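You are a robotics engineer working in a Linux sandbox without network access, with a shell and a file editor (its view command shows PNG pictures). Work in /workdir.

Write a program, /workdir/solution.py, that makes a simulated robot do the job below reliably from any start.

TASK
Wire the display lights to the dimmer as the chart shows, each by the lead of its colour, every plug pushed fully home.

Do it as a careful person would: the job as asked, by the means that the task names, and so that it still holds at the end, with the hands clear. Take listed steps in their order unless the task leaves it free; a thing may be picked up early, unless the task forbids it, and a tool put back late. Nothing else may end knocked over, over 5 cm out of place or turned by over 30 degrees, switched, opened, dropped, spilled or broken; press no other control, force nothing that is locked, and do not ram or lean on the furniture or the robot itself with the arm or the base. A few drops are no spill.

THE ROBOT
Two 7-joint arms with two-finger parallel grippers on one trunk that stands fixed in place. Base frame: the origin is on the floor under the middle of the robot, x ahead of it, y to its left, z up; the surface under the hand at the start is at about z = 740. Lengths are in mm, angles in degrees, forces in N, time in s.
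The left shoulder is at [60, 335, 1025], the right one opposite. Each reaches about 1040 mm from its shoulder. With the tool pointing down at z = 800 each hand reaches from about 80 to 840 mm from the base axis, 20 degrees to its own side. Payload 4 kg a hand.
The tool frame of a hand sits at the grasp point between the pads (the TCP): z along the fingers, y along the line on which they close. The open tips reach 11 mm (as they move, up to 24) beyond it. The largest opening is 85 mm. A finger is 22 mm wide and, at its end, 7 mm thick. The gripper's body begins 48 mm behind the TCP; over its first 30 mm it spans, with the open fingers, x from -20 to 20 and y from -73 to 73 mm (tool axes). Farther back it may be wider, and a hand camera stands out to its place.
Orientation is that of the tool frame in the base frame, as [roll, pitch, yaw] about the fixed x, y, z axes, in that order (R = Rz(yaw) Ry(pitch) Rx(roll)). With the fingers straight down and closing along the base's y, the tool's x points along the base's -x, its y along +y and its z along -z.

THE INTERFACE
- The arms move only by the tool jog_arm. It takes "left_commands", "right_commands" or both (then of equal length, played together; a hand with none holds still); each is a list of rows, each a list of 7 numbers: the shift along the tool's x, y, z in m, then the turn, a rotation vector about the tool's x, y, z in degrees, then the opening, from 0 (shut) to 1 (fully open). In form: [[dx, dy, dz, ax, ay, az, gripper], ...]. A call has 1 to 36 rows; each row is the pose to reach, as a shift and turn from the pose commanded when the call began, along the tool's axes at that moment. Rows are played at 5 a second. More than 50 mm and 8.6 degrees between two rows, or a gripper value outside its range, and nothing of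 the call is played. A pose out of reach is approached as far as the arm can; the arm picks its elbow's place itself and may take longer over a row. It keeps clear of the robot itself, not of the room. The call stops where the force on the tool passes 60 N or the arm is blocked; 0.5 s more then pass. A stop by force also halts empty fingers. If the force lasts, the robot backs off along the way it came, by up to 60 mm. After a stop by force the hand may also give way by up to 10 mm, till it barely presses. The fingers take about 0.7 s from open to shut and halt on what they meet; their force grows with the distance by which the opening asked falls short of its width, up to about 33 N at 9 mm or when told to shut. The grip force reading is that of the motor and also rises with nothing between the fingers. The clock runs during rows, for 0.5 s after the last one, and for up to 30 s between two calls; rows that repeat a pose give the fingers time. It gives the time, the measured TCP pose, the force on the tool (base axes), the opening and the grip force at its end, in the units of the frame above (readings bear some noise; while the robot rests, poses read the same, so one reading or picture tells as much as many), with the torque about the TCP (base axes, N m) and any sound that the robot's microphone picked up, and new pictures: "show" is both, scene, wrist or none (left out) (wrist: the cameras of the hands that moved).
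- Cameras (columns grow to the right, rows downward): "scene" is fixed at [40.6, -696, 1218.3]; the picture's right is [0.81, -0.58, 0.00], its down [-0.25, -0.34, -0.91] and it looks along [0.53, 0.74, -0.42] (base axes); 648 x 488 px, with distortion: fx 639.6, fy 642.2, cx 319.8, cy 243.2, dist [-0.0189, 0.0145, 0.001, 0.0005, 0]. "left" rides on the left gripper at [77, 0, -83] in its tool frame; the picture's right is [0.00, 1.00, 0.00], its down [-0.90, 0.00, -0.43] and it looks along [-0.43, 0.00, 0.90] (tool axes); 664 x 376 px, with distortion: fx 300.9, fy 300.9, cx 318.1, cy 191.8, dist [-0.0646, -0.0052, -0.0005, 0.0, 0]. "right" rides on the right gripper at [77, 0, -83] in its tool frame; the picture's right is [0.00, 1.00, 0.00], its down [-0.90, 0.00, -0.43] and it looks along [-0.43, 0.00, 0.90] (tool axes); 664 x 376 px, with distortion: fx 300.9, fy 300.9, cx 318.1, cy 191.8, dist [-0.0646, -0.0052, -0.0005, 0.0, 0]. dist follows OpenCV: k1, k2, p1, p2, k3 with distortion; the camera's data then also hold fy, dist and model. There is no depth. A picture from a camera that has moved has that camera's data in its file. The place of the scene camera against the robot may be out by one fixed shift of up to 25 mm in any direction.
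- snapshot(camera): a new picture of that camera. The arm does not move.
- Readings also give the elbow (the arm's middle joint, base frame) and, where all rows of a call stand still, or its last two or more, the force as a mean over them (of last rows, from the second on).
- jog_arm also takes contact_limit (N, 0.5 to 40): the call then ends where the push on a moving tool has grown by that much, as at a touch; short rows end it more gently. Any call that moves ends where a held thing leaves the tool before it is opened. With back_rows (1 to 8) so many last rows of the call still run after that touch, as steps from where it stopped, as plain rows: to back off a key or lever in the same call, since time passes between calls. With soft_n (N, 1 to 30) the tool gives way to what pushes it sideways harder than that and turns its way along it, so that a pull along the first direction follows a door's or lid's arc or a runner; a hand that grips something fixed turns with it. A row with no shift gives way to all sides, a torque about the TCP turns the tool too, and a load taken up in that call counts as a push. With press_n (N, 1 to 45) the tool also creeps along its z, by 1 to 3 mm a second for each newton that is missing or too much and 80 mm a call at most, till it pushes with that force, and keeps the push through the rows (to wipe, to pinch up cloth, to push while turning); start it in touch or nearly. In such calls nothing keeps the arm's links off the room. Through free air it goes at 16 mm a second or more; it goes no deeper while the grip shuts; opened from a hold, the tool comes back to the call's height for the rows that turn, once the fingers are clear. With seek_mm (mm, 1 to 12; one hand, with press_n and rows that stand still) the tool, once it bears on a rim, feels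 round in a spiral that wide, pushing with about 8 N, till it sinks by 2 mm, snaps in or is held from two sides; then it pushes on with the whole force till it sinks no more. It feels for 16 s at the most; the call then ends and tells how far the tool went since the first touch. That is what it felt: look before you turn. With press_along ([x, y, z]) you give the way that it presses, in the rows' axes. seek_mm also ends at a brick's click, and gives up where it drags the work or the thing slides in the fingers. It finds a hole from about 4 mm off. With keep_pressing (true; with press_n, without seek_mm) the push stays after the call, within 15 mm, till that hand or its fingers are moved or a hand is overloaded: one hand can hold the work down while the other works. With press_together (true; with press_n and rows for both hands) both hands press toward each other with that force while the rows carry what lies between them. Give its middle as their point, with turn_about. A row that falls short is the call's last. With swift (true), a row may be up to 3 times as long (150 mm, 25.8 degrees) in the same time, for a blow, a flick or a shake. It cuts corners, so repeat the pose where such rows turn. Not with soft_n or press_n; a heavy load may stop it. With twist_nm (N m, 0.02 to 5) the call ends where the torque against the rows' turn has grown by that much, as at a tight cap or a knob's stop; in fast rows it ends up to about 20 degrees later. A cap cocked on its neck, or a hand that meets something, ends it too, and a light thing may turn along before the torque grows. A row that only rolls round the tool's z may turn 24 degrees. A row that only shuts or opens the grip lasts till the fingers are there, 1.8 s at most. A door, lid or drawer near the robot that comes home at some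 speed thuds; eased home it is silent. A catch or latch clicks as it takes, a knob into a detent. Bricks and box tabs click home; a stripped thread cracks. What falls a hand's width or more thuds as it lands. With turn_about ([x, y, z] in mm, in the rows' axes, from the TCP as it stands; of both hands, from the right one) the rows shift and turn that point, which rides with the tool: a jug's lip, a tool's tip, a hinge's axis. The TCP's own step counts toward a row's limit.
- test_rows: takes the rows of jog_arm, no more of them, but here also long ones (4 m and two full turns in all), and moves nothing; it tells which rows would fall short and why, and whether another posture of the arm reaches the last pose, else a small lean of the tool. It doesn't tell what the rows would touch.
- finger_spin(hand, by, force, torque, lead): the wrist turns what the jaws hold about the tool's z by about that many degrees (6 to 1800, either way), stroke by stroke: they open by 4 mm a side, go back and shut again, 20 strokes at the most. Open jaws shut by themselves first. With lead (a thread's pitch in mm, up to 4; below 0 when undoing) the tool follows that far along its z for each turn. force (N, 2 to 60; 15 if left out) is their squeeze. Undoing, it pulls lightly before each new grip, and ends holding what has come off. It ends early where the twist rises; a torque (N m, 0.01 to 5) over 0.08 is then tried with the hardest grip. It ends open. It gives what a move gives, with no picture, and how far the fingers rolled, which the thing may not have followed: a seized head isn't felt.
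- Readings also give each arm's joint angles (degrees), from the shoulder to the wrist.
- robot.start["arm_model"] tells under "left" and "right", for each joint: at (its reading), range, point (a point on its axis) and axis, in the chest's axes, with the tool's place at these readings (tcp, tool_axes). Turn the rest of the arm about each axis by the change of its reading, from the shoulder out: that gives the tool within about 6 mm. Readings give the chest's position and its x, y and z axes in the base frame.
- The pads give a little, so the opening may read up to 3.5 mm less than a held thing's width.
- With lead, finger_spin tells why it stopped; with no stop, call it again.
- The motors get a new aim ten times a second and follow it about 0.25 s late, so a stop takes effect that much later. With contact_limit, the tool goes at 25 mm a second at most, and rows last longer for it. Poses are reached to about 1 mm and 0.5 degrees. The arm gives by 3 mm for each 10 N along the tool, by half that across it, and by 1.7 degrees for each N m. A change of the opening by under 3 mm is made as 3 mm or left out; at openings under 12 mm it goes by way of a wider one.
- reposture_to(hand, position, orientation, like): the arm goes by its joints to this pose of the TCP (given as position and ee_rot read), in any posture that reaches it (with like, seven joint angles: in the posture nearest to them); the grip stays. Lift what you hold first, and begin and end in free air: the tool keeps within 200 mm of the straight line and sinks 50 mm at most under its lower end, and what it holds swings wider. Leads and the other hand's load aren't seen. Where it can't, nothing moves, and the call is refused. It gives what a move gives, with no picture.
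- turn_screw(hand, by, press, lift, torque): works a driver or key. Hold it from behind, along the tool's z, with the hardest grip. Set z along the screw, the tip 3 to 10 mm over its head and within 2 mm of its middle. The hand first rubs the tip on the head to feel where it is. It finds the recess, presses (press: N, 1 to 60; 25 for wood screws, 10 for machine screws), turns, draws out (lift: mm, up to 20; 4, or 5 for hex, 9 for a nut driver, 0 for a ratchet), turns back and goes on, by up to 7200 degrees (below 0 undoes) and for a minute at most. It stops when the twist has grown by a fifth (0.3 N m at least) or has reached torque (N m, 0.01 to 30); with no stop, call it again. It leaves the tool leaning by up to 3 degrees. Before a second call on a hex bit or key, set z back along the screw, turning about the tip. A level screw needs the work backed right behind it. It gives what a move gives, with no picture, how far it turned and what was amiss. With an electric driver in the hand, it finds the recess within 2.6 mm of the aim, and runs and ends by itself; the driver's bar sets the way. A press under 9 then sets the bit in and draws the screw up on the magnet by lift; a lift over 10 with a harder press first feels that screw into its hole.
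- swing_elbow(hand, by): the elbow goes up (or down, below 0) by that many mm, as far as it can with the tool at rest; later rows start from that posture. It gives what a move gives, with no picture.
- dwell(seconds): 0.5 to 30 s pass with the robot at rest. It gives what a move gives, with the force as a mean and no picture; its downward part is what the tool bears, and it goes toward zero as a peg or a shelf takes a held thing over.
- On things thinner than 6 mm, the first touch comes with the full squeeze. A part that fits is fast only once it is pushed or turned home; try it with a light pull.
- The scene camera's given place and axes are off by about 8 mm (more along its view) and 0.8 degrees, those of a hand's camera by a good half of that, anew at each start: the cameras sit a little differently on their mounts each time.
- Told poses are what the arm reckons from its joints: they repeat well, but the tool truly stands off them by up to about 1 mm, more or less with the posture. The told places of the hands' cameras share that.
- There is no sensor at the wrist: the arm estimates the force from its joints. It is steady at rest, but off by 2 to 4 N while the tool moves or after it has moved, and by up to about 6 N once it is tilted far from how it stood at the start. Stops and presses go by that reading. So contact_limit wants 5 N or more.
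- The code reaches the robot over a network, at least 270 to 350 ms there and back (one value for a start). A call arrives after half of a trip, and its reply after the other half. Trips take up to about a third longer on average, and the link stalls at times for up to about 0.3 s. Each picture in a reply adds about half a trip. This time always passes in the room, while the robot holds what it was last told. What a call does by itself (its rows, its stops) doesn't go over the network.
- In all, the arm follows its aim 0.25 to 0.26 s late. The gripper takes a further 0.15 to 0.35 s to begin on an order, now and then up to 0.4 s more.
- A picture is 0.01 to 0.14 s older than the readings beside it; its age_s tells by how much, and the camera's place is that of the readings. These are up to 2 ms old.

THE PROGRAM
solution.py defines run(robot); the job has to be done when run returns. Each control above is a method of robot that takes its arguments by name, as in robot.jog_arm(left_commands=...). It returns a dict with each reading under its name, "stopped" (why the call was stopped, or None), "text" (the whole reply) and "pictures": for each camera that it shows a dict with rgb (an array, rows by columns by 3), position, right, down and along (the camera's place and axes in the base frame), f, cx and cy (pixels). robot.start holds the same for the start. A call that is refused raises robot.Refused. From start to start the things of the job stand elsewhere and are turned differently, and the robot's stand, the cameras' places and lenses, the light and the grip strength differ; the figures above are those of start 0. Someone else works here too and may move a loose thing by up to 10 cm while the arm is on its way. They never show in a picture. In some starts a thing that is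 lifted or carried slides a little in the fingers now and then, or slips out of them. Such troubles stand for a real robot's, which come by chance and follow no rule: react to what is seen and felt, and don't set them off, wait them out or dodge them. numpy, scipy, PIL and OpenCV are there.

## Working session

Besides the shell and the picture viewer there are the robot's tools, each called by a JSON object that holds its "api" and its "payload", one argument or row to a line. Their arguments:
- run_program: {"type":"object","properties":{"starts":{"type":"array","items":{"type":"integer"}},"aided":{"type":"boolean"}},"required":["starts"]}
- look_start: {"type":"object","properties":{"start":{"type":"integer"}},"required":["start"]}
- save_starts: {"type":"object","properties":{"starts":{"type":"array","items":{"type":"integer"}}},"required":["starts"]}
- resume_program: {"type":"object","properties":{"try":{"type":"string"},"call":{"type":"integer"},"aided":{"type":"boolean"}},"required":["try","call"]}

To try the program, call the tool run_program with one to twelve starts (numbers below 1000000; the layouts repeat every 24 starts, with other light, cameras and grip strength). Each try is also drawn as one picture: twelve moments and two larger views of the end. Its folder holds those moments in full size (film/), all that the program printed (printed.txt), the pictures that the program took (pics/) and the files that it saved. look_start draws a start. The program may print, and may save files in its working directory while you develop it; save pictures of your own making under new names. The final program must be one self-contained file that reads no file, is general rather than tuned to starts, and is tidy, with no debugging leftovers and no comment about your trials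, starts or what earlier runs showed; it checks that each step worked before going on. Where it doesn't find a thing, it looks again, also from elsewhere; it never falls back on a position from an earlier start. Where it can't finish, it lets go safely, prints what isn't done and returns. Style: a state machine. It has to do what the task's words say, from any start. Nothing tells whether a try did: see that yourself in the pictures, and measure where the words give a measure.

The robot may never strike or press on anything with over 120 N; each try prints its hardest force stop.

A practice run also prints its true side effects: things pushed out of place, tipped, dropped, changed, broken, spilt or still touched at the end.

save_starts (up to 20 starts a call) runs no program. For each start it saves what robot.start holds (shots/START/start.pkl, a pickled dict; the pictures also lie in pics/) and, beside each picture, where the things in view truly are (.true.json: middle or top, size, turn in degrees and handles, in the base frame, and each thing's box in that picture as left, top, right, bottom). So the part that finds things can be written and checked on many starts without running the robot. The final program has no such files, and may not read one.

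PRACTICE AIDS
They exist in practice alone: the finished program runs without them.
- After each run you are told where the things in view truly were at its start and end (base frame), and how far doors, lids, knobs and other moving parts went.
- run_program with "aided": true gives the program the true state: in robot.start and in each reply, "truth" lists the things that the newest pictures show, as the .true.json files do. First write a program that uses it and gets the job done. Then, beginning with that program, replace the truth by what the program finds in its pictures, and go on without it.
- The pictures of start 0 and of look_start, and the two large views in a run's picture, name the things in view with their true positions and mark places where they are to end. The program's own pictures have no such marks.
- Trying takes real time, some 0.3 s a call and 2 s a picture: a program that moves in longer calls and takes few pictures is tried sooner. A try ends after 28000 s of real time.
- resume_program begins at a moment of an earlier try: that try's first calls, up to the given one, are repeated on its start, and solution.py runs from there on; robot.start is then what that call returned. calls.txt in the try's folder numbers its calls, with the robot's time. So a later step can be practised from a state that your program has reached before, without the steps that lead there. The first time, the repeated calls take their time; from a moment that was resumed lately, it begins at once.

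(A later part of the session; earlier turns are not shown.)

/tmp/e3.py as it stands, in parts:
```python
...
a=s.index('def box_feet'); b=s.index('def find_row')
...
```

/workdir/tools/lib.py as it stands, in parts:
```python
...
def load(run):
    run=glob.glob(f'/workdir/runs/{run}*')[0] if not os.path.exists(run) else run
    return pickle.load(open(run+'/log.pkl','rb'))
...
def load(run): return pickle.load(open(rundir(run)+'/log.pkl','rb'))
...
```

{"api": "run_program", "payload": {
  "starts": [313,314,315,316,318,321,327,330,331,332,333,334]
}}

```text
start 313: the program ran to its end; ended at 1062 s after 301 calls; force stops 0; side effects: none; picture: runs/037_start313/film.png
truly, at the start (base frame, mm): red lead middle [438.0, 207.0, 743.0]; red plug middle [456.0, 63.0, 746.0], turned -163.0 degrees; red plug middle [506.0, 79.0, 746.0], turned -163.0 degrees; blue lead middle [546.0, -288.0, 743.0]; blue plug middle [549.0, -142.0, 746.0], turned -14.0 degrees; blue plug middle [599.0, -155.0, 746.0], turned -14.0 degrees; yellow lead middle [528.0, 190.0, 743.0]; yellow plug middle [572.0, 52.0, 746.0], turned -152.0 degrees; yellow plug middle [618.0, 76.0, 746.0], turned -152.0 degrees; black lead middle [458.0, -371.0, 743.0]; black plug middle [455.0, -224.0, 746.0], turned -8.0 degrees; black plug middle [504.0, -237.0, 746.0], turned -17.0 degrees
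truly, at the end (base frame, mm): red lead middle [548.0, -102.0, 767.0]; red plug middle [646.0, -180.0, 769.0], turned -90.0 degrees; red plug middle [646.0, 59.0, 770.0], turned -88.0 degrees; blue lead middle [553.0, 125.0, 756.0]; blue plug middle [646.0, 320.0, 770.0], turned -90.0 degrees; blue plug middle [646.0, 19.0, 770.0], turned -87.0 degrees; yellow lead middle [558.0, -148.0, 778.0]; yellow plug middle [646.0, -320.0, 770.0], turned -90.0 degrees; yellow plug middle [646.0, -20.0, 770.0], turned -90.0 degrees; black lead middle [519.0, 66.0, 753.0]; black plug middle [646.0, 179.0, 770.0], turned -89.0 degrees; black plug middle [646.0, -60.0, 770.0], turned -91.0 degrees

start 314: the program ran to its end; ended at 842 s after 245 calls; force stops 0; side effects: none; picture: runs/037_start314/film.png
truly, at the start (base frame, mm): red lead middle [299.0, 303.0, 742.0]; red plug middle [324.0, 161.0, 746.0], turned -159.0 degrees; red plug middle [373.0, 179.0, 746.0], turned -159.0 degrees; blue lead middle [456.0, -70.0, 743.0]; blue plug middle [416.0, 69.0, 746.0], turned 6.0 degrees; blue plug middle [468.0, 74.0, 746.0], turned 6.0 degrees; yellow lead middle [526.0, 367.0, 743.0]; yellow plug middle [479.0, 231.0, 746.0], turned 171.0 degrees; yellow plug middle [530.0, 223.0, 746.0], turned 171.0 degrees; black lead middle [420.0, -226.0, 743.0]; black plug middle [348.0, -100.0, 746.0], turned 19.0 degrees; black plug middle [397.0, -83.0, 746.0], turned 19.0 degrees; wiring chart middle [790.0, 167.0, 873.0], turned -87.0 degrees
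truly, at the end (base frame, mm): red lead middle [420.0, -8.0, 749.0]; red plug middle [546.0, -130.0, 770.0], turned -90.0 degrees; red plug middle [546.0, 110.0, 770.0], turned -89.0 degrees; blue lead middle [437.0, 187.0, 754.0]; blue plug middle [546.0, 369.0, 770.0], turned -88.0 degrees; blue plug middle [546.0, 69.0, 770.0], turned -89.0 degrees; yellow lead middle [463.0, -69.0, 760.0]; yellow plug middle [546.0, 30.0, 769.0], turned -92.0 degrees; yellow plug middle [546.0, -270.0, 770.0], turned -90.0 degrees; black lead middle [440.0, 78.0, 757.0]; black plug middle [546.0, 229.0, 770.0], turned -87.0 degrees; black plug middle [546.0, -11.0, 770.0], turned -89.0 degrees

start 315: the program ran to its end; ended at 812 s after 223 calls; force stops 0; side effects: none; picture: runs/037_start315/film.png
truly, at the start (base frame, mm): red lead middle [608.0, 409.0, 743.0]; red plug middle [552.0, 275.0, 746.0], turned 167.0 degrees; red plug middle [603.0, 264.0, 746.0], turned 167.0 degrees; blue lead middle [641.0, -24.0, 743.0]; blue plug middle [560.0, 89.0, 746.0], turned 34.0 degrees; blue plug middle [603.0, 119.0, 746.0], turned 34.0 degrees; yellow lead middle [663.0, 322.0, 743.0]; yellow plug middle [614.0, 187.0, 746.0], turned 169.0 degrees; yellow plug middle [665.0, 177.0, 746.0], turned 169.0 degrees; black lead middle [423.0, -77.0, 738.0]; black plug middle [490.0, 51.0, 746.0], turned -38.0 degrees; black plug middle [531.0, 19.0, 746.0], turned -38.0 degrees
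truly, at the end (base frame, mm): red lead middle [591.0, 40.0, 755.0]; red plug middle [696.0, 159.0, 770.0], turned -89.0 degrees; red plug middle [696.0, -80.0, 770.0], turned -91.0 degrees; blue lead middle [579.0, 273.0, 749.0]; blue plug middle [696.0, 419.0, 769.0], turned -88.0 degrees; blue plug middle [696.0, 120.0, 770.0], turned -91.0 degrees; yellow lead middle [578.0, -57.0, 752.0]; yellow plug middle [696.0, -220.0, 770.0], turned -90.0 degrees; yellow plug middle [696.0, 80.0, 770.0], turned -90.0 degrees; black lead middle [569.0, 141.0, 752.0]; black plug middle [696.0, 280.0, 769.0], turned -90.0 degrees; black plug middle [696.0, 40.0, 770.0], turned -90.0 degrees

start 316: the program ran to its end; ended at 757 s after 225 calls; force stops 0; side effects: none; picture: runs/037_start316/film.png
truly, at the start (base frame, mm): red lead middle [413.0, 56.0, 743.0]; red plug middle [449.0, -84.0, 746.0], turned -155.0 degrees; red plug middle [496.0, -62.0, 746.0], turned -155.0 degrees; blue lead middle [610.0, -187.0, 743.0]; blue plug middle [573.0, -48.0, 746.0], turned 5.0 degrees; blue plug middle [625.0, -44.0, 746.0], turned 5.0 degrees; yellow lead middle [546.0, 162.0, 743.0]; yellow plug middle [573.0, 20.0, 746.0], turned -159.0 degrees; yellow plug middle [622.0, 39.0, 746.0], turned -159.0 degrees; black lead middle [457.0, -292.0, 743.0]; black plug middle [418.0, -153.0, 746.0], turned 5.0 degrees; black plug middle [470.0, -148.0, 746.0], turned 5.0 degrees
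truly, at the end (base frame, mm): red lead middle [525.0, -123.0, 754.0]; red plug middle [646.0, -230.0, 770.0], turned -90.0 degrees; red plug middle [646.0, 9.0, 770.0], turned -88.0 degrees; blue lead middle [528.0, 115.0, 756.0]; blue plug middle [646.0, 270.0, 769.0], turned -90.0 degrees; blue plug middle [646.0, -30.0, 770.0], turned -91.0 degrees; yellow lead middle [560.0, -200.0, 755.0]; yellow plug middle [646.0, -370.0, 770.0], turned -90.0 degrees; yellow plug middle [646.0, -70.0, 770.0], turned -90.0 degrees; black lead middle [525.0, 5.0, 761.0]; black plug middle [646.0, -110.0, 770.0], turned -91.0 degrees; black plug middle [646.0, 130.0, 770.0], turned -89.0 degrees

start 318: the program ran to its end; ended at 758 s after 205 calls; force stops 0; side effects: none; picture: runs/037_start318/film.png
truly, at the start (base frame, mm): red lead middle [601.0, 351.0, 743.0]; red plug middle [604.0, 206.0, 746.0], turned -168.0 degrees; red plug middle [655.0, 216.0, 746.0], turned -168.0 degrees; blue lead middle [658.0, -236.0, 743.0]; blue plug middle [595.0, -111.0, 746.0], turned 20.0 degrees; blue plug middle [643.0, -88.0, 746.0], turned 15.0 degrees; yellow lead middle [661.0, 235.0, 743.0]; yellow plug middle [614.0, 102.0, 746.0], turned 166.0 degrees; yellow plug middle [664.0, 90.0, 746.0], turned 166.0 degrees; black lead middle [590.0, -275.0, 743.0]; black plug middle [497.0, -163.0, 746.0], turned 31.0 degrees; black plug middle [543.0, -138.0, 746.0], turned 29.0 degrees
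truly, at the end (base frame, mm): red lead middle [611.0, 15.0, 760.0]; red plug middle [696.0, -130.0, 770.0], turned -90.0 degrees; red plug middle [696.0, 110.0, 770.0], turned -90.0 degrees; blue lead middle [586.0, 192.0, 755.0]; blue plug middle [696.0, 369.0, 770.0], turned -89.0 degrees; blue plug middle [696.0, 69.0, 770.0], turned -89.0 degrees; yellow lead middle [583.0, -95.0, 753.0]; yellow plug middle [696.0, -270.0, 770.0], turned -91.0 degrees; yellow plug middle [696.0, 30.0, 770.0], turned -90.0 degrees; black lead middle [569.0, 98.0, 750.0]; black plug middle [696.0, 230.0, 770.0], turned -90.0 degrees; black plug middle [696.0, -10.0, 770.0], turned -90.0 degrees

start 321: the program ran to its end; ended at 996 s after 302 calls; force stops 0; side effects: none; picture: runs/037_start321/film.png
truly, at the start (base frame, mm): red lead middle [440.0, 154.0, 742.0]; red plug middle [479.0, 15.0, 746.0], turned -154.0 degrees; red plug middle [526.0, 38.0, 746.0], turned -154.0 degrees; blue lead middle [649.0, -160.0, 743.0]; blue plug middle [573.0, -43.0, 746.0], turned 32.0 degrees; blue plug middle [617.0, -16.0, 746.0], turned 32.0 degrees; yellow lead middle [606.0, 245.0, 743.0]; yellow plug middle [565.0, 106.0, 746.0], turned 174.0 degrees; yellow plug middle [616.0, 101.0, 746.0], turned 174.0 degrees; black lead middle [519.0, -211.0, 743.0]; black plug middle [458.0, -79.0, 746.0], turned 15.0 degrees; black plug middle [508.0, -66.0, 746.0], turned 15.0 degrees
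truly, at the end (base frame, mm): red lead middle [608.0, -133.0, 750.0]; red plug middle [696.0, 10.0, 770.0], turned -90.0 degrees; red plug middle [696.0, -230.0, 770.0], turned -89.0 degrees; blue lead middle [581.0, 102.0, 755.0]; blue plug middle [696.0, 269.0, 770.0], turned -89.0 degrees; blue plug middle [696.0, -30.0, 769.0], turned -90.0 degrees; yellow lead middle [603.0, -179.0, 752.0]; yellow plug middle [696.0, -370.0, 770.0], turned -90.0 degrees; yellow plug middle [696.0, -70.0, 770.0], turned -90.0 degrees; black lead middle [579.0, 47.0, 756.0]; black plug middle [696.0, 130.0, 770.0], turned -91.0 degrees; black plug middle [696.0, -110.0, 770.0], turned -90.0 degrees

start 327: the program ran to its end; ended at 893 s after 266 calls; force stops 0; side effects: none; picture: runs/037_start327/film.png
truly, at the start (base frame, mm): red lead middle [522.0, 351.0, 743.0]; red plug middle [499.0, 208.0, 746.0], turned -179.0 degrees; red plug middle [551.0, 210.0, 746.0], turned -179.0 degrees; blue lead middle [489.0, -66.0, 744.0]; blue plug middle [414.0, 55.0, 746.0], turned 22.0 degrees; blue plug middle [462.0, 74.0, 746.0], turned 22.0 degrees; yellow lead middle [587.0, 211.0, 773.0]; yellow plug middle [520.0, 97.0, 746.0], turned 161.0 degrees; yellow plug middle [569.0, 79.0, 746.0], turned 161.0 degrees; black lead middle [498.0, -193.0, 743.0]; black plug middle [456.0, -54.0, 746.0], turned 6.0 degrees; black plug middle [508.0, -49.0, 746.0], turned 6.0 degrees; wiring chart middle [862.0, 169.0, 873.0], turned -82.0 degrees
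truly, at the end (base frame, mm): red lead middle [469.0, -1.0, 752.0]; red plug middle [596.0, -130.0, 770.0], turned -90.0 degrees; red plug middle [596.0, 110.0, 770.0], turned -90.0 degrees; blue lead middle [528.0, 171.0, 760.0]; blue plug middle [596.0, 71.0, 770.0], turned -93.0 degrees; blue plug middle [596.0, 370.0, 770.0], turned -89.0 degrees; yellow lead middle [500.0, -81.0, 754.0]; yellow plug middle [596.0, -270.0, 770.0], turned -92.0 degrees; yellow plug middle [595.0, 29.0, 770.0], turned -89.0 degrees; black lead middle [480.0, 116.0, 756.0]; black plug middle [596.0, 230.0, 770.0], turned -90.0 degrees; black plug middle [596.0, -10.0, 770.0], turned -91.0 degrees

start 330: the program ran to its end; ended at 993 s after 307 calls; force stops 0; side effects: none; picture: runs/037_start330/film.png
truly, at the start (base frame, mm): red lead middle [565.0, 230.0, 744.0]; red plug middle [488.0, 118.0, 748.0], turned 167.0 degrees; red plug middle [547.0, 75.0, 746.0], turned 163.0 degrees; blue lead middle [650.0, -311.0, 743.0]; blue plug middle [618.0, -173.0, 746.0], turned 7.0 degrees; blue plug middle [666.0, -166.0, 746.0], turned 3.0 degrees; yellow lead middle [521.0, 148.0, 743.0]; yellow plug middle [551.0, 7.0, 746.0], turned -159.0 degrees; yellow plug middle [599.0, 28.0, 746.0], turned -163.0 degrees; black lead middle [619.0, -200.0, 743.0]; black plug middle [574.0, -63.0, 746.0], turned 7.0 degrees; black plug middle [625.0, -55.0, 746.0], turned 7.0 degrees
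truly, at the end (base frame, mm): red lead middle [603.0, -47.0, 765.0]; red plug middle [695.0, -179.0, 770.0], turned -93.0 degrees; red plug middle [696.0, 60.0, 769.0], turned -90.0 degrees; blue lead middle [628.0, 118.0, 768.0]; blue plug middle [696.0, 320.0, 770.0], turned -90.0 degrees; blue plug middle [696.0, 20.0, 770.0], turned -90.0 degrees; yellow lead middle [591.0, -136.0, 756.0]; yellow plug middle [696.0, -320.0, 770.0], turned -91.0 degrees; yellow plug middle [696.0, -20.0, 770.0], turned -90.0 degrees; black lead middle [570.0, 55.0, 755.0]; black plug middle [696.0, 179.0, 770.0], turned -89.0 degrees; black plug middle [696.0, -60.0, 770.0], turned -91.0 degrees

start 331: the program ran to its end; ended at 880 s after 269 calls; force stops 0; side effects: none; picture: runs/037_start331/film.png
truly, at the start (base frame, mm): red lead middle [409.0, 227.0, 743.0]; red plug middle [466.0, 96.0, 746.0], turned -144.0 degrees; red plug middle [494.0, 112.0, 746.0], turned -161.0 degrees; blue lead middle [622.0, -271.0, 743.0]; blue plug middle [571.0, -143.0, 746.0], turned 23.0 degrees; blue plug middle [619.0, -123.0, 746.0], turned 23.0 degrees; yellow lead middle [456.0, 69.0, 743.0]; yellow plug middle [474.0, -70.0, 746.0], turned -157.0 degrees; yellow plug middle [527.0, -61.0, 746.0], turned -163.0 degrees; black lead middle [382.0, -316.0, 741.0]; black plug middle [419.0, -176.0, 746.0], turned -25.0 degrees; black plug middle [466.0, -198.0, 746.0], turned -25.0 degrees
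truly, at the end (base frame, mm): red lead middle [517.0, -155.0, 752.0]; red plug middle [646.0, -280.0, 770.0], turned -91.0 degrees; red plug middle [646.0, -40.0, 770.0], turned -90.0 degrees; blue lead middle [530.0, 73.0, 753.0]; blue plug middle [646.0, 219.0, 770.0], turned -89.0 degrees; blue plug middle [646.0, -79.0, 770.0], turned -93.0 degrees; yellow lead middle [532.0, -278.0, 753.0]; yellow plug middle [646.0, -420.0, 770.0], turned -90.0 degrees; yellow plug middle [646.0, -120.0, 770.0], turned -90.0 degrees; black lead middle [518.0, -48.0, 751.0]; black plug middle [646.0, 80.0, 770.0], turned -90.0 degrees; black plug middle [646.0, -160.0, 770.0], turned -90.0 degrees

start 332: the program ran to its end; ended at 1271 s after 402 calls; force stops 0; side effects: none; picture: runs/037_start332/film.png
truly, at the start (base frame, mm): red lead middle [353.0, 14.0, 742.0]; red plug middle [400.0, -123.0, 746.0], turned -151.0 degrees; red plug middle [445.0, -98.0, 746.0], turned -151.0 degrees; blue lead middle [524.0, -351.0, 743.0]; blue plug middle [524.0, -205.0, 746.0], turned -2.0 degrees; blue plug middle [573.0, -217.0, 746.0], turned -9.0 degrees; yellow lead middle [507.0, 83.0, 743.0]; yellow plug middle [491.0, -61.0, 746.0], turned -176.0 degrees; yellow plug middle [542.0, -57.0, 746.0], turned -176.0 degrees; black lead middle [478.0, -407.0, 743.0]; black plug middle [393.0, -287.0, 746.0], turned 26.0 degrees; black plug middle [440.0, -271.0, 746.0], turned 23.0 degrees
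truly, at the end (base frame, mm): red lead middle [477.0, -131.0, 766.0]; red plug middle [595.0, -280.0, 770.0], turned -91.0 degrees; red plug middle [596.0, -40.0, 770.0], turned -90.0 degrees; blue lead middle [541.0, 3.0, 764.0]; blue plug middle [595.0, 218.0, 770.0], turned -86.0 degrees; blue plug middle [595.0, -81.0, 770.0], turned -88.0 degrees; yellow lead middle [491.0, -238.0, 774.0]; yellow plug middle [595.0, -420.0, 769.0], turned -90.0 degrees; yellow plug middle [596.0, -120.0, 770.0], turned -90.0 degrees; black lead middle [551.0, -37.0, 758.0]; black plug middle [596.0, 80.0, 770.0], turned 90.0 degrees; black plug middle [596.0, -160.0, 770.0], turned -91.0 degrees

start 333: the program ran to its end; ended at 1479 s after 427 calls; force stops 0; side effects: none; picture: runs/037_start333/film.png
truly, at the start (base frame, mm): red lead middle [563.0, 134.0, 743.0]; red plug middle [465.0, 28.0, 746.0], turned 148.0 degrees; red plug middle [509.0, 0.0, 746.0], turned 148.0 degrees; blue lead middle [579.0, -211.0, 743.0]; blue plug middle [564.0, -64.0, 746.0], turned -17.0 degrees; blue plug middle [613.0, -79.0, 746.0], turned -17.0 degrees; yellow lead middle [723.0, 96.0, 779.0]; yellow plug middle [632.0, 13.0, 746.0], turned 147.0 degrees; yellow plug middle [676.0, -15.0, 746.0], turned 147.0 degrees; black lead middle [433.0, -372.0, 740.0]; black plug middle [499.0, -243.0, 746.0], turned -37.0 degrees; black plug middle [540.0, -274.0, 746.0], turned -37.0 degrees
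truly, at the end (base frame, mm): red lead middle [585.0, -128.0, 777.0]; red plug middle [696.0, -280.0, 770.0], turned -90.0 degrees; red plug middle [696.0, -41.0, 770.0], turned -89.0 degrees; blue lead middle [592.0, 57.0, 755.0]; blue plug middle [696.0, -80.0, 770.0], turned -90.0 degrees; blue plug middle [696.0, 220.0, 769.0], turned -90.0 degrees; yellow lead middle [605.0, -266.0, 763.0]; yellow plug middle [696.0, -420.0, 770.0], turned -91.0 degrees; yellow plug middle [696.0, -120.0, 769.0], turned -90.0 degrees; black lead middle [574.0, -52.0, 766.0]; black plug middle [696.0, -160.0, 770.0], turned -89.0 degrees; black plug middle [696.0, 80.0, 770.0], turned 174.0 degrees

start 334: the program ran to its end; ended at 879 s after 258 calls; force stops 0; side effects: none; picture: runs/037_start334/film.png
truly, at the start (base frame, mm): red lead middle [453.0, 277.0, 743.0]; red plug middle [412.0, 138.0, 746.0], turned 174.0 degrees; red plug middle [464.0, 133.0, 746.0], turned 174.0 degrees; blue lead middle [499.0, -287.0, 743.0]; blue plug middle [526.0, -145.0, 746.0], turned -21.0 degrees; blue plug middle [574.0, -163.0, 746.0], turned -21.0 degrees; yellow lead middle [576.0, 184.0, 743.0]; yellow plug middle [536.0, 61.0, 746.0], turned 150.0 degrees; yellow plug middle [581.0, 36.0, 746.0], turned 150.0 degrees; black lead middle [375.0, -166.0, 743.0]; black plug middle [366.0, -22.0, 746.0], turned -7.0 degrees; black plug middle [418.0, -28.0, 746.0], turned -7.0 degrees
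truly, at the end (base frame, mm): red lead middle [512.0, -41.0, 755.0]; red plug middle [596.0, -230.0, 770.0], turned -91.0 degrees; red plug middle [596.0, 10.0, 770.0], turned -91.0 degrees; blue lead middle [517.0, 103.0, 755.0]; blue plug middle [596.0, 269.0, 770.0], turned -88.0 degrees; blue plug middle [596.0, -30.0, 769.0], turned -90.0 degrees; yellow lead middle [501.0, -183.0, 752.0]; yellow plug middle [596.0, -370.0, 770.0], turned -90.0 degrees; yellow plug middle [595.0, -70.0, 771.0], turned -90.0 degrees; black lead middle [468.0, 5.0, 750.0]; black plug middle [596.0, 130.0, 770.0], turned -89.0 degrees; black plug middle [596.0, -110.0, 770.0], turned -90.0 degrees
```

```bash
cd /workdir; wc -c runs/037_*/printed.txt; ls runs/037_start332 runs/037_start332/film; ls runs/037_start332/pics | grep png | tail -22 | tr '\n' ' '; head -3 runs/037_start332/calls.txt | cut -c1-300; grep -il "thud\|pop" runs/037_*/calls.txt
```

```text
0 runs/037_start313/printed.txt
0 runs/037_start314/printed.txt
0 runs/037_start315/printed.txt
0 runs/037_start316/printed.txt
0 runs/037_start318/printed.txt
0 runs/037_start321/printed.txt
0 runs/037_start327/printed.txt
0 runs/037_start330/printed.txt
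0 runs/037_start331/printed.txt
0 runs/037_start332/printed.txt
0 runs/037_start333/printed.txt
0 runs/037_start334/printed.txt
0 total
runs/037_start332:
calls.txt
film
film.png
pics
printed.txt
solution.py

runs/037_start332/film:
00_0s.png
01_55s.png
02_96s.png
03_128s.png
04_181s.png
05_256s.png
06_372s.png
07_568s.png
08_789s.png
09_932s.png
10_1093s.png
11_1271s.png
397_right.png 399_left.png 400_left.png 401_left.png 415_left.png 416_left.png 417_left.png 418_left.png 421_right.png 422_right.png 423_right.png 424_right.png 426_right.png 434_right.png 445_left.png 446_left.png 447_left.png 448_left.png 451_right.png 452_right.png 453_right.png 454_right.png 1 1.9 s jog_arm
2 3.3 s jog_arm
3 16.8 s reposture_to
```

View /workdir/runs/037_start332/film.png

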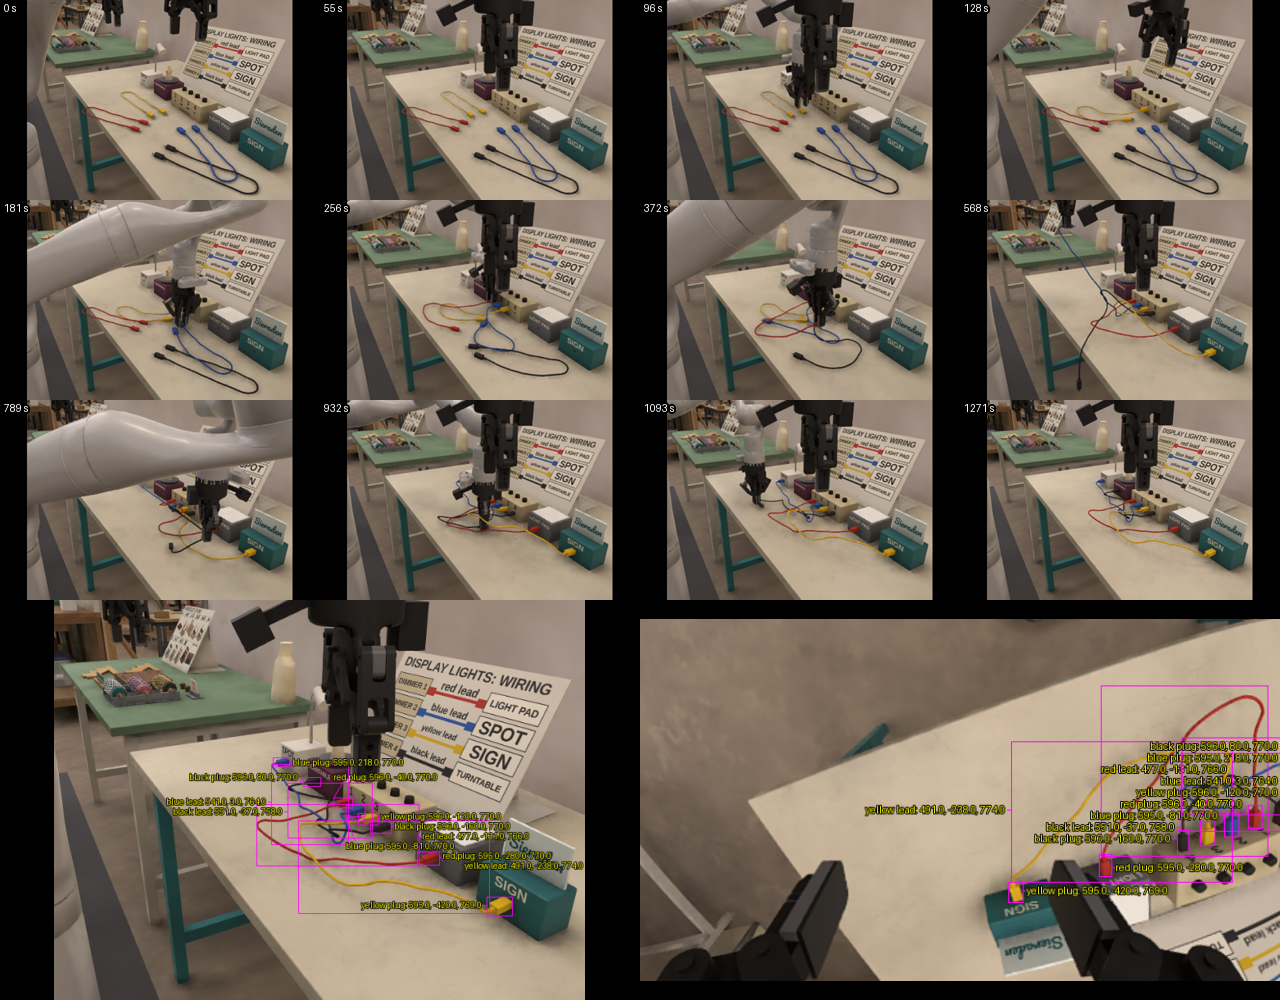

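```bash
cd /workdir && python - <<'E'
import cv2,numpy as np,json
ims=[]
ys=[220,80,-40,-80,-420,-280,-160,-120]
for n,y in zip(['445_left','446_left','447_left','448_left','451_right','452_right','453_right','454_right'],ys):
    im=cv2.imread(f'runs/037_start332/pics/{n}.png'); c=json.load(open(f'runs/037_start332/pics/{n}.json'))
    d=np.array([603,y,770.])-np.array(c['position']); z=d@c['along']; u=int(c['cx']+c['f']*(d@c['right'])/z); v=int(c['cy']+c['f']*(d@c['down'])/z)
    crop=cv2.resize(im[v-32:v+48,u-40:u+40],None,fx=4,fy=4,interpolation=cv2.INTER_CUBIC)
    cv2.putText(crop,str(y),(5,20),0,0.7,(0,255,0),2); ims.append(crop)
cv2.imwrite('view/a.png',np.vstack([np.hstack(ims[:4]),np.hstack(ims[4:])]))
E
```

```text
(no output)
```

View /workdir/view/a.png

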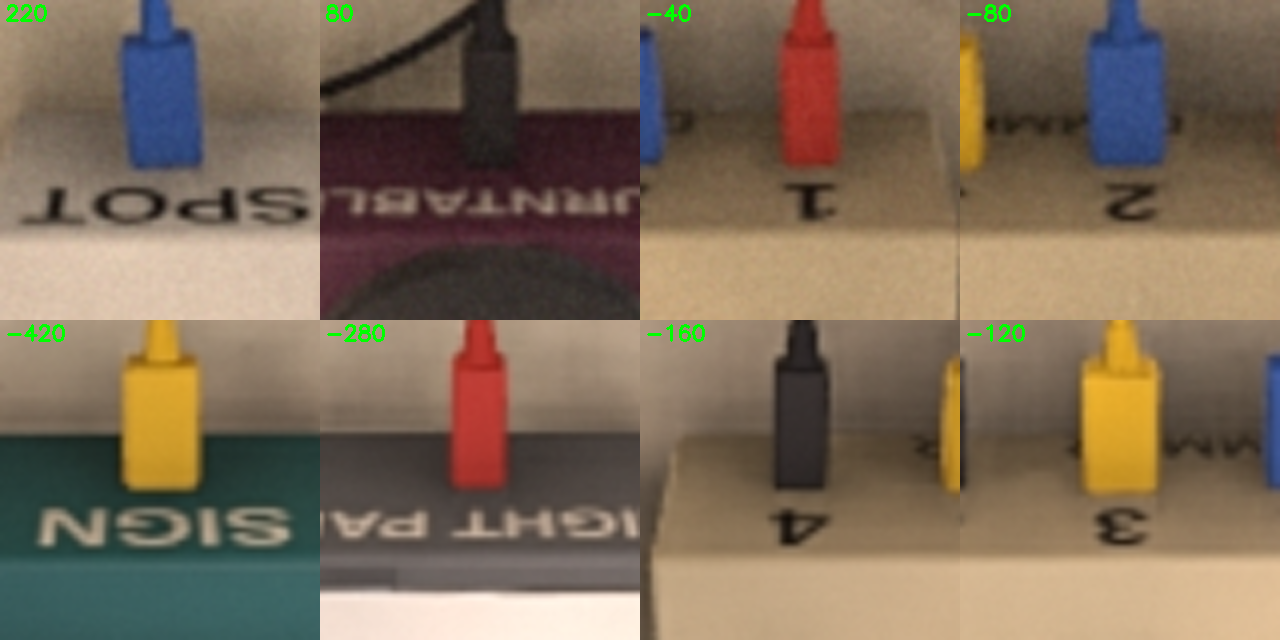

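{"api": "run_program", "payload": {
  "starts": [336,341,343,344,346,347,348,349,350,352,353,359]
}}

```text
start 336: the program ran to its end; ended at 633 s after 183 calls; force stops 0; side effects: none; picture: runs/038_start336/film.png
truly, at the start (base frame, mm): red lead middle [337.0, 130.0, 743.0]; red plug middle [349.0, -14.0, 746.0], turned -165.0 degrees; red plug middle [399.0, 0.0, 746.0], turned -165.0 degrees; blue lead middle [486.0, -126.0, 743.0]; blue plug middle [441.0, 6.0, 746.0], turned 18.0 degrees; blue plug middle [491.0, 21.0, 746.0], turned 18.0 degrees; yellow lead middle [456.0, 229.0, 743.0]; yellow plug middle [441.0, 85.0, 746.0], turned -176.0 degrees; yellow plug middle [493.0, 89.0, 746.0], turned -176.0 degrees; black lead middle [342.0, -224.0, 743.0]; black plug middle [305.0, -84.0, 746.0], turned 4.0 degrees; black plug middle [357.0, -80.0, 746.0], turned 4.0 degrees; wiring chart middle [826.0, 101.0, 873.0], turned -82.0 degrees
truly, at the end (base frame, mm): red lead middle [420.0, -45.0, 751.0]; red plug middle [546.0, -180.0, 770.0], turned -91.0 degrees; red plug middle [546.0, 60.0, 770.0], turned -90.0 degrees; blue lead middle [434.0, 152.0, 750.0]; blue plug middle [546.0, 320.0, 770.0], turned -89.0 degrees; blue plug middle [546.0, 20.0, 770.0], turned -90.0 degrees; yellow lead middle [449.0, -133.0, 751.0]; yellow plug middle [546.0, -320.0, 770.0], turned -91.0 degrees; yellow plug middle [546.0, -20.0, 770.0], turned -91.0 degrees; black lead middle [430.0, 19.0, 753.0]; black plug middle [546.0, 180.0, 770.0], turned -90.0 degrees; black plug middle [546.0, -61.0, 770.0], turned -89.0 degrees

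start 341: the program ran to its end; ended at 419 s after 124 calls; force stops 0; side effects: none; picture: runs/038_start341/film.png
truly, at the start (base frame, mm): red lead middle [378.0, 291.0, 743.0]; red plug middle [365.0, 146.0, 746.0], turned -175.0 degrees; red plug middle [417.0, 151.0, 746.0], turned -175.0 degrees; blue lead middle [491.0, -174.0, 743.0]; blue plug middle [464.0, -31.0, 746.0], turned 1.0 degrees; blue plug middle [516.0, -33.0, 746.0], turned 1.0 degrees; yellow lead middle [523.0, 201.0, 743.0]; yellow plug middle [443.0, 81.0, 746.0], turned 157.0 degrees; yellow plug middle [491.0, 60.0, 746.0], turned 157.0 degrees; black lead middle [532.0, -259.0, 743.0]; black plug middle [501.0, -117.0, 746.0], turned 0.0 degrees; black plug middle [553.0, -117.0, 746.0], turned 2.0 degrees; wiring chart middle [874.0, -55.0, 873.0], turned -84.0 degrees
truly, at the end (base frame, mm): red lead middle [453.0, 228.0, 747.0]; red plug middle [364.0, 145.0, 746.0], turned -162.0 degrees; red plug middle [596.0, 110.0, 770.0], turned -90.0 degrees; blue lead middle [484.0, -41.0, 746.0]; blue plug middle [438.0, 71.0, 746.0], turned -18.0 degrees; blue plug middle [596.0, 69.0, 770.0], turned -89.0 degrees; yellow lead middle [509.0, 142.0, 747.0]; yellow plug middle [415.0, 41.0, 746.0], turned 165.0 degrees; yellow plug middle [596.0, 30.0, 770.0], turned -90.0 degrees; black lead middle [484.0, 110.0, 755.0]; black plug middle [596.0, 231.0, 770.0], turned -92.0 degrees; black plug middle [596.0, -10.0, 770.0], turned -91.0 degrees
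Not done: the red lead is not plugged into its light.
Not done: the blue lead is not plugged into its light.
Not done: the yellow lead is not plugged into its light.

start 343: the program ran to its end; ended at 699 s after 197 calls; force stops 0; side effects: none; picture: runs/038_start343/film.png
truly, at the start (base frame, mm): red lead middle [434.0, 156.0, 740.0]; red plug middle [497.0, 25.0, 746.0], turned -144.0 degrees; red plug middle [539.0, 56.0, 746.0], turned -144.0 degrees; blue lead middle [554.0, -249.0, 743.0]; blue plug middle [598.0, -112.0, 746.0], turned -28.0 degrees; blue plug middle [644.0, -136.0, 746.0], turned -28.0 degrees; yellow lead middle [628.0, 265.0, 743.0]; yellow plug middle [598.0, 124.0, 746.0], turned 178.0 degrees; yellow plug middle [649.0, 122.0, 746.0], turned 178.0 degrees; black lead middle [629.0, -171.0, 744.0]; black plug middle [570.0, -43.0, 746.0], turned 15.0 degrees; black plug middle [620.0, -29.0, 746.0], turned 15.0 degrees
truly, at the end (base frame, mm): red lead middle [578.0, -61.0, 759.0]; red plug middle [696.0, -180.0, 770.0], turned -90.0 degrees; red plug middle [696.0, 59.0, 770.0], turned -88.0 degrees; blue lead middle [627.0, 122.0, 765.0]; blue plug middle [696.0, 19.0, 770.0], turned -88.0 degrees; blue plug middle [696.0, 319.0, 770.0], turned -89.0 degrees; yellow lead middle [595.0, -136.0, 760.0]; yellow plug middle [696.0, -320.0, 770.0], turned -91.0 degrees; yellow plug middle [695.0, -20.0, 771.0], turned -91.0 degrees; black lead middle [598.0, 38.0, 765.0]; black plug middle [696.0, 180.0, 770.0], turned -90.0 degrees; black plug middle [696.0, -60.0, 770.0], turned -90.0 degrees

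start 344: the program ran to its end; ended at 1176 s after 384 calls; force stops 0; side effects: none; picture: runs/038_start344/film.png
truly, at the start (base frame, mm): red lead middle [377.0, 200.0, 743.0]; red plug middle [311.0, 71.0, 746.0], turned 163.0 degrees; red plug middle [361.0, 56.0, 746.0], turned 163.0 degrees; blue lead middle [469.0, -63.0, 746.0]; blue plug middle [443.0, 82.0, 746.0], turned -13.0 degrees; blue plug middle [494.0, 71.0, 746.0], turned -13.0 degrees; yellow lead middle [504.0, 289.0, 743.0]; yellow plug middle [460.0, 151.0, 746.0], turned 173.0 degrees; yellow plug middle [512.0, 144.0, 746.0], turned 173.0 degrees; black lead middle [482.0, -133.0, 743.0]; black plug middle [393.0, -19.0, 746.0], turned 28.0 degrees; black plug middle [439.0, 5.0, 746.0], turned 28.0 degrees
truly, at the end (base frame, mm): red lead middle [422.0, -31.0, 752.0]; red plug middle [546.0, -130.0, 770.0], turned -90.0 degrees; red plug middle [546.0, 109.0, 770.0], turned -89.0 degrees; blue lead middle [477.0, 172.0, 755.0]; blue plug middle [546.0, 70.0, 770.0], turned -90.0 degrees; blue plug middle [546.0, 370.0, 770.0], turned -90.0 degrees; yellow lead middle [431.0, -107.0, 748.0]; yellow plug middle [546.0, -270.0, 770.0], turned -92.0 degrees; yellow plug middle [546.0, 29.0, 769.0], turned -88.0 degrees; black lead middle [419.0, 113.0, 753.0]; black plug middle [546.0, 230.0, 771.0], turned -90.0 degrees; black plug middle [546.0, -10.0, 770.0], turned -90.0 degrees

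start 346: the program ran to its end; ended at 1108 s after 316 calls; force stops 0; side effects: none; picture: runs/038_start346/film.png
truly, at the start (base frame, mm): red lead middle [501.0, 102.0, 743.0]; red plug middle [415.0, -14.0, 746.0], turned 155.0 degrees; red plug middle [462.0, -37.0, 746.0], turned 154.0 degrees; blue lead middle [500.0, -395.0, 743.0]; blue plug middle [485.0, -251.0, 746.0], turned -4.0 degrees; blue plug middle [537.0, -255.0, 746.0], turned -4.0 degrees; yellow lead middle [465.0, 150.0, 744.0]; yellow plug middle [524.0, 17.0, 746.0], turned -148.0 degrees; yellow plug middle [565.0, 47.0, 746.0], turned -143.0 degrees; black lead middle [383.0, -334.0, 743.0]; black plug middle [351.0, -193.0, 746.0], turned 3.0 degrees; black plug middle [403.0, -191.0, 746.0], turned 3.0 degrees
truly, at the end (base frame, mm): red lead middle [468.0, -152.0, 750.0]; red plug middle [596.0, -280.0, 770.0], turned -90.0 degrees; red plug middle [596.0, -40.0, 770.0], turned -89.0 degrees; blue lead middle [495.0, 59.0, 764.0]; blue plug middle [596.0, 220.0, 770.0], turned -90.0 degrees; blue plug middle [596.0, -80.0, 770.0], turned -90.0 degrees; yellow lead middle [510.0, -231.0, 755.0]; yellow plug middle [595.0, -119.0, 769.0], turned -94.0 degrees; yellow plug middle [596.0, -420.0, 770.0], turned -90.0 degrees; black lead middle [485.0, -41.0, 761.0]; black plug middle [596.0, -160.0, 770.0], turned -91.0 degrees; black plug middle [596.0, 80.0, 770.0], turned -90.0 degrees

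start 347: the program ran to its end; ended at 835 s after 254 calls; force stops 0; side effects: none; picture: runs/038_start347/film.png
truly, at the start (base frame, mm): red lead middle [463.0, 202.0, 743.0]; red plug middle [482.0, 59.0, 746.0], turned -162.0 degrees; red plug middle [532.0, 75.0, 746.0], turned -162.0 degrees; blue lead middle [509.0, -162.0, 743.0]; blue plug middle [511.0, -18.0, 746.0], turned -17.0 degrees; blue plug middle [562.0, -29.0, 746.0], turned -15.0 degrees; yellow lead middle [612.0, 173.0, 743.0]; yellow plug middle [582.0, 31.0, 746.0], turned 179.0 degrees; yellow plug middle [634.0, 30.0, 746.0], turned 179.0 degrees; black lead middle [398.0, -259.0, 742.0]; black plug middle [447.0, -119.0, 746.0], turned -30.0 degrees; black plug middle [518.0, -173.0, 747.0], turned -47.0 degrees; wiring chart middle [904.0, -80.0, 873.0], turned -86.0 degrees
truly, at the end (base frame, mm): red lead middle [522.0, -67.0, 759.0]; red plug middle [645.0, -180.0, 770.0], turned -92.0 degrees; red plug middle [645.0, 59.0, 770.0], turned -88.0 degrees; blue lead middle [541.0, 136.0, 750.0]; blue plug middle [646.0, 319.0, 770.0], turned -90.0 degrees; blue plug middle [646.0, 19.0, 770.0], turned -88.0 degrees; yellow lead middle [549.0, -137.0, 758.0]; yellow plug middle [646.0, -20.0, 770.0], turned -91.0 degrees; yellow plug middle [645.0, -319.0, 770.0], turned -94.0 degrees; black lead middle [547.0, 2.0, 762.0]; black plug middle [646.0, 179.0, 770.0], turned -89.0 degrees; black plug middle [646.0, -61.0, 770.0], turned -88.0 degrees

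start 348: the program ran to its end; ended at 778 s after 224 calls; force stops 0; side effects: none; picture: runs/038_start348/film.png
truly, at the start (base frame, mm): red lead middle [508.0, 245.0, 743.0]; red plug middle [477.0, 131.0, 746.0], turned 141.0 degrees; red plug middle [518.0, 99.0, 746.0], turned 141.0 degrees; blue lead middle [483.0, -206.0, 744.0]; blue plug middle [537.0, -76.0, 746.0], turned -35.0 degrees; blue plug middle [585.0, -99.0, 746.0], turned -32.0 degrees; yellow lead middle [612.0, 343.0, 743.0]; yellow plug middle [537.0, 231.0, 746.0], turned 140.0 degrees; yellow plug middle [577.0, 198.0, 746.0], turned 140.0 degrees; black lead middle [406.0, -199.0, 743.0]; black plug middle [421.0, -55.0, 746.0], turned -14.0 degrees; black plug middle [470.0, -70.0, 746.0], turned -22.0 degrees
truly, at the end (base frame, mm): red lead middle [552.0, 9.0, 758.0]; red plug middle [646.0, -130.0, 770.0], turned -91.0 degrees; red plug middle [646.0, 110.0, 770.0], turned -90.0 degrees; blue lead middle [559.0, 175.0, 759.0]; blue plug middle [646.0, 369.0, 770.0], turned -89.0 degrees; blue plug middle [645.0, 69.0, 770.0], turned -88.0 degrees; yellow lead middle [554.0, -82.0, 750.0]; yellow plug middle [646.0, -270.0, 770.0], turned -90.0 degrees; yellow plug middle [646.0, 30.0, 770.0], turned -91.0 degrees; black lead middle [520.0, 90.0, 752.0]; black plug middle [646.0, 229.0, 770.0], turned -89.0 degrees; black plug middle [646.0, -10.0, 770.0], turned -90.0 degrees

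start 349: the program ran to its end; ended at 648 s after 182 calls; force stops 0; side effects: none; picture: runs/038_start349/film.png
truly, at the start (base frame, mm): red lead middle [495.0, 321.0, 743.0]; red plug middle [404.0, 199.0, 746.0], turned 153.0 degrees; red plug middle [458.0, 190.0, 746.0], turned 153.0 degrees; blue lead middle [608.0, -235.0, 743.0]; blue plug middle [574.0, -100.0, 746.0], turned 13.0 degrees; blue plug middle [624.0, -89.0, 746.0], turned 13.0 degrees; yellow lead middle [490.0, 248.0, 744.0]; yellow plug middle [533.0, 110.0, 746.0], turned -152.0 degrees; yellow plug middle [579.0, 134.0, 746.0], turned -153.0 degrees; black lead middle [425.0, -203.0, 743.0]; black plug middle [430.0, -59.0, 746.0], turned -12.0 degrees; black plug middle [480.0, -70.0, 746.0], turned -12.0 degrees
truly, at the end (base frame, mm): red lead middle [520.0, -20.0, 755.0]; red plug middle [646.0, -130.0, 770.0], turned -93.0 degrees; red plug middle [646.0, 109.0, 770.0], turned -88.0 degrees; blue lead middle [545.0, 218.0, 761.0]; blue plug middle [646.0, 70.0, 770.0], turned -90.0 degrees; blue plug middle [646.0, 369.0, 770.0], turned -88.0 degrees; yellow lead middle [554.0, -83.0, 750.0]; yellow plug middle [646.0, -270.0, 770.0], turned -91.0 degrees; yellow plug middle [646.0, 30.0, 770.0], turned -90.0 degrees; black lead middle [551.0, 48.0, 763.0]; black plug middle [646.0, 229.0, 770.0], turned -88.0 degrees; black plug middle [646.0, -10.0, 770.0], turned -89.0 degrees

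start 350: the program ran to its end; ended at 615 s after 167 calls; force stops 0; side effects: none; picture: runs/038_start350/film.png
truly, at the start (base frame, mm): red lead middle [507.0, 126.0, 743.0]; red plug middle [508.0, -18.0, 746.0], turned -169.0 degrees; red plug middle [559.0, -9.0, 746.0], turned -169.0 degrees; blue lead middle [586.0, -217.0, 743.0]; blue plug middle [525.0, -85.0, 746.0], turned 12.0 degrees; blue plug middle [575.0, -75.0, 746.0], turned 12.0 degrees; yellow lead middle [585.0, 200.0, 743.0]; yellow plug middle [567.0, 57.0, 746.0], turned -177.0 degrees; yellow plug middle [619.0, 60.0, 746.0], turned -177.0 degrees; black lead middle [499.0, -404.0, 743.0]; black plug middle [503.0, -259.0, 746.0], turned -12.0 degrees; black plug middle [554.0, -270.0, 746.0], turned -12.0 degrees
truly, at the end (base frame, mm): red lead middle [575.0, -105.0, 753.0]; red plug middle [696.0, -230.0, 770.0], turned -91.0 degrees; red plug middle [696.0, 9.0, 770.0], turned -89.0 degrees; blue lead middle [593.0, 88.0, 750.0]; blue plug middle [696.0, 269.0, 770.0], turned -90.0 degrees; blue plug middle [696.0, -30.0, 770.0], turned -89.0 degrees; yellow lead middle [591.0, -189.0, 751.0]; yellow plug middle [696.0, -370.0, 770.0], turned -91.0 degrees; yellow plug middle [696.0, -70.0, 770.0], turned -90.0 degrees; black lead middle [581.0, -30.0, 752.0]; black plug middle [696.0, 130.0, 770.0], turned -90.0 degrees; black plug middle [696.0, -110.0, 770.0], turned -90.0 degrees

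start 352: the program ran to its end; ended at 736 s after 208 calls; force stops 0; side effects: none; picture: runs/038_start352/film.png
truly, at the start (base frame, mm): red lead middle [462.0, 161.0, 743.0]; red plug middle [422.0, 16.0, 746.0], turned 173.0 degrees; red plug middle [472.0, 23.0, 746.0], turned 177.0 degrees; blue lead middle [563.0, -247.0, 743.0]; blue plug middle [480.0, -129.0, 746.0], turned 24.0 degrees; blue plug middle [528.0, -107.0, 746.0], turned 24.0 degrees; yellow lead middle [530.0, 132.0, 743.0]; yellow plug middle [535.0, -12.0, 746.0], turned -169.0 degrees; yellow plug middle [586.0, -2.0, 746.0], turned -168.0 degrees; black lead middle [421.0, -399.0, 743.0]; black plug middle [444.0, -256.0, 746.0], turned -20.0 degrees; black plug middle [493.0, -273.0, 746.0], turned -20.0 degrees
truly, at the end (base frame, mm): red lead middle [525.0, -145.0, 750.0]; red plug middle [646.0, -280.0, 770.0], turned -90.0 degrees; red plug middle [646.0, -41.0, 770.0], turned -88.0 degrees; blue lead middle [534.0, 48.0, 750.0]; blue plug middle [646.0, 219.0, 770.0], turned -89.0 degrees; blue plug middle [646.0, -80.0, 770.0], turned -90.0 degrees; yellow lead middle [560.0, -222.0, 751.0]; yellow plug middle [646.0, -420.0, 770.0], turned -91.0 degrees; yellow plug middle [646.0, -120.0, 770.0], turned -91.0 degrees; black lead middle [517.0, -45.0, 752.0]; black plug middle [646.0, 79.0, 770.0], turned -89.0 degrees; black plug middle [646.0, -160.0, 770.0], turned -90.0 degrees

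start 353: the program ran to its end; ended at 780 s after 250 calls; force stops 0; side effects: none; picture: runs/038_start353/film.png
truly, at the start (base frame, mm): red lead middle [452.0, 90.0, 743.0]; red plug middle [440.0, -55.0, 746.0], turned -174.0 degrees; red plug middle [492.0, -49.0, 746.0], turned -174.0 degrees; blue lead middle [550.0, -200.0, 743.0]; blue plug middle [539.0, -56.0, 746.0], turned -6.0 degrees; blue plug middle [591.0, -61.0, 746.0], turned -6.0 degrees; yellow lead middle [605.0, 238.0, 743.0]; yellow plug middle [569.0, 97.0, 746.0], turned 176.0 degrees; yellow plug middle [621.0, 94.0, 746.0], turned 176.0 degrees; black lead middle [405.0, -349.0, 742.0]; black plug middle [450.0, -211.0, 746.0], turned -28.0 degrees; black plug middle [496.0, -236.0, 746.0], turned -28.0 degrees; wiring chart middle [921.0, 77.0, 873.0], turned -87.0 degrees
truly, at the end (base frame, mm): red lead middle [521.0, -90.0, 753.0]; red plug middle [646.0, -230.0, 770.0], turned -90.0 degrees; red plug middle [646.0, 10.0, 770.0], turned -90.0 degrees; blue lead middle [526.0, 119.0, 752.0]; blue plug middle [646.0, 270.0, 770.0], turned -90.0 degrees; blue plug middle [646.0, -30.0, 769.0], turned -90.0 degrees; yellow lead middle [546.0, -216.0, 763.0]; yellow plug middle [646.0, -70.0, 769.0], turned -90.0 degrees; yellow plug middle [646.0, -370.0, 770.0], turned -91.0 degrees; black lead middle [528.0, -27.0, 756.0]; black plug middle [646.0, 130.0, 770.0], turned -90.0 degrees; black plug middle [646.0, -110.0, 770.0], turned -91.0 degrees

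start 359: the program ran to its end; ended at 652 s after 187 calls; force stops 0; side effects: none; picture: runs/038_start359/film.png
truly, at the start (base frame, mm): red lead middle [494.0, 230.0, 743.0]; red plug middle [429.0, 101.0, 746.0], turned 164.0 degrees; red plug middle [478.0, 86.0, 746.0], turned 164.0 degrees; blue lead middle [548.0, -206.0, 743.0]; blue plug middle [554.0, -62.0, 746.0], turned -8.0 degrees; blue plug middle [604.0, -74.0, 746.0], turned -13.0 degrees; yellow lead middle [604.0, 238.0, 743.0]; yellow plug middle [543.0, 112.0, 746.0], turned 159.0 degrees; yellow plug middle [592.0, 93.0, 746.0], turned 159.0 degrees; black lead middle [552.0, -124.0, 743.0]; black plug middle [554.0, 13.0, 746.0], turned -17.0 degrees; black plug middle [607.0, 18.0, 746.0], turned -11.0 degrees
truly, at the end (base frame, mm): red lead middle [561.0, 57.0, 757.0]; red plug middle [646.0, -130.0, 770.0], turned -90.0 degrees; red plug middle [646.0, 110.0, 770.0], turned -91.0 degrees; blue lead middle [559.0, 196.0, 757.0]; blue plug middle [646.0, 370.0, 770.0], turned -89.0 degrees; blue plug middle [646.0, 70.0, 769.0], turned -90.0 degrees; yellow lead middle [544.0, -86.0, 751.0]; yellow plug middle [646.0, -270.0, 770.0], turned -90.0 degrees; yellow plug middle [646.0, 30.0, 770.0], turned -91.0 degrees; black lead middle [519.0, 104.0, 750.0]; black plug middle [646.0, 230.0, 770.0], turned -90.0 degrees; black plug middle [646.0, -10.0, 770.0], turned -91.0 degrees
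```

```bash
cd /workdir; tail -32 runs/038_start341/calls.txt | cut -c1-200 | paste - - ; ls runs/038_start341/pics | grep png | tail -8 | tr '\n' ' '
```

```text
89 289.7 s jog_arm	90 291.7 s jog_arm
91 293.8 s jog_arm	92 296.4 s jog_arm
93 300.7 s jog_arm	94 302.5 s jog_arm
95 318.9 s reposture_to	96 324.6 s jog_arm
97 326.7 s jog_arm	98 330.7 s jog_arm
99 335.8 s jog_arm	100 337.8 s jog_arm
101 339.6 s jog_arm	102 341.8 s jog_arm
103 343.6 s jog_arm	104 345.5 s jog_arm
105 347.5 s jog_arm	106 349.6 s jog_arm
107 354.3 s jog_arm	108 384.5 s jog_arm
109 390.5 s jog_arm	110 392.7 s jog_arm
111 394.0 s jog_arm	112 398.4 s jog_arm
113 400.6 s jog_arm	114 402.7 s jog_arm
115 405.3 s jog_arm	116 407.3 s jog_arm
117 409.4 s jog_arm	118 412.4 s jog_arm
119 414.7 s jog_arm	120 418.9 s jog_arm
106_left.png 120_left.png 120_right.png 126_left.png 129_right.png 131_right.png 132_right.png 133_right.png 
```

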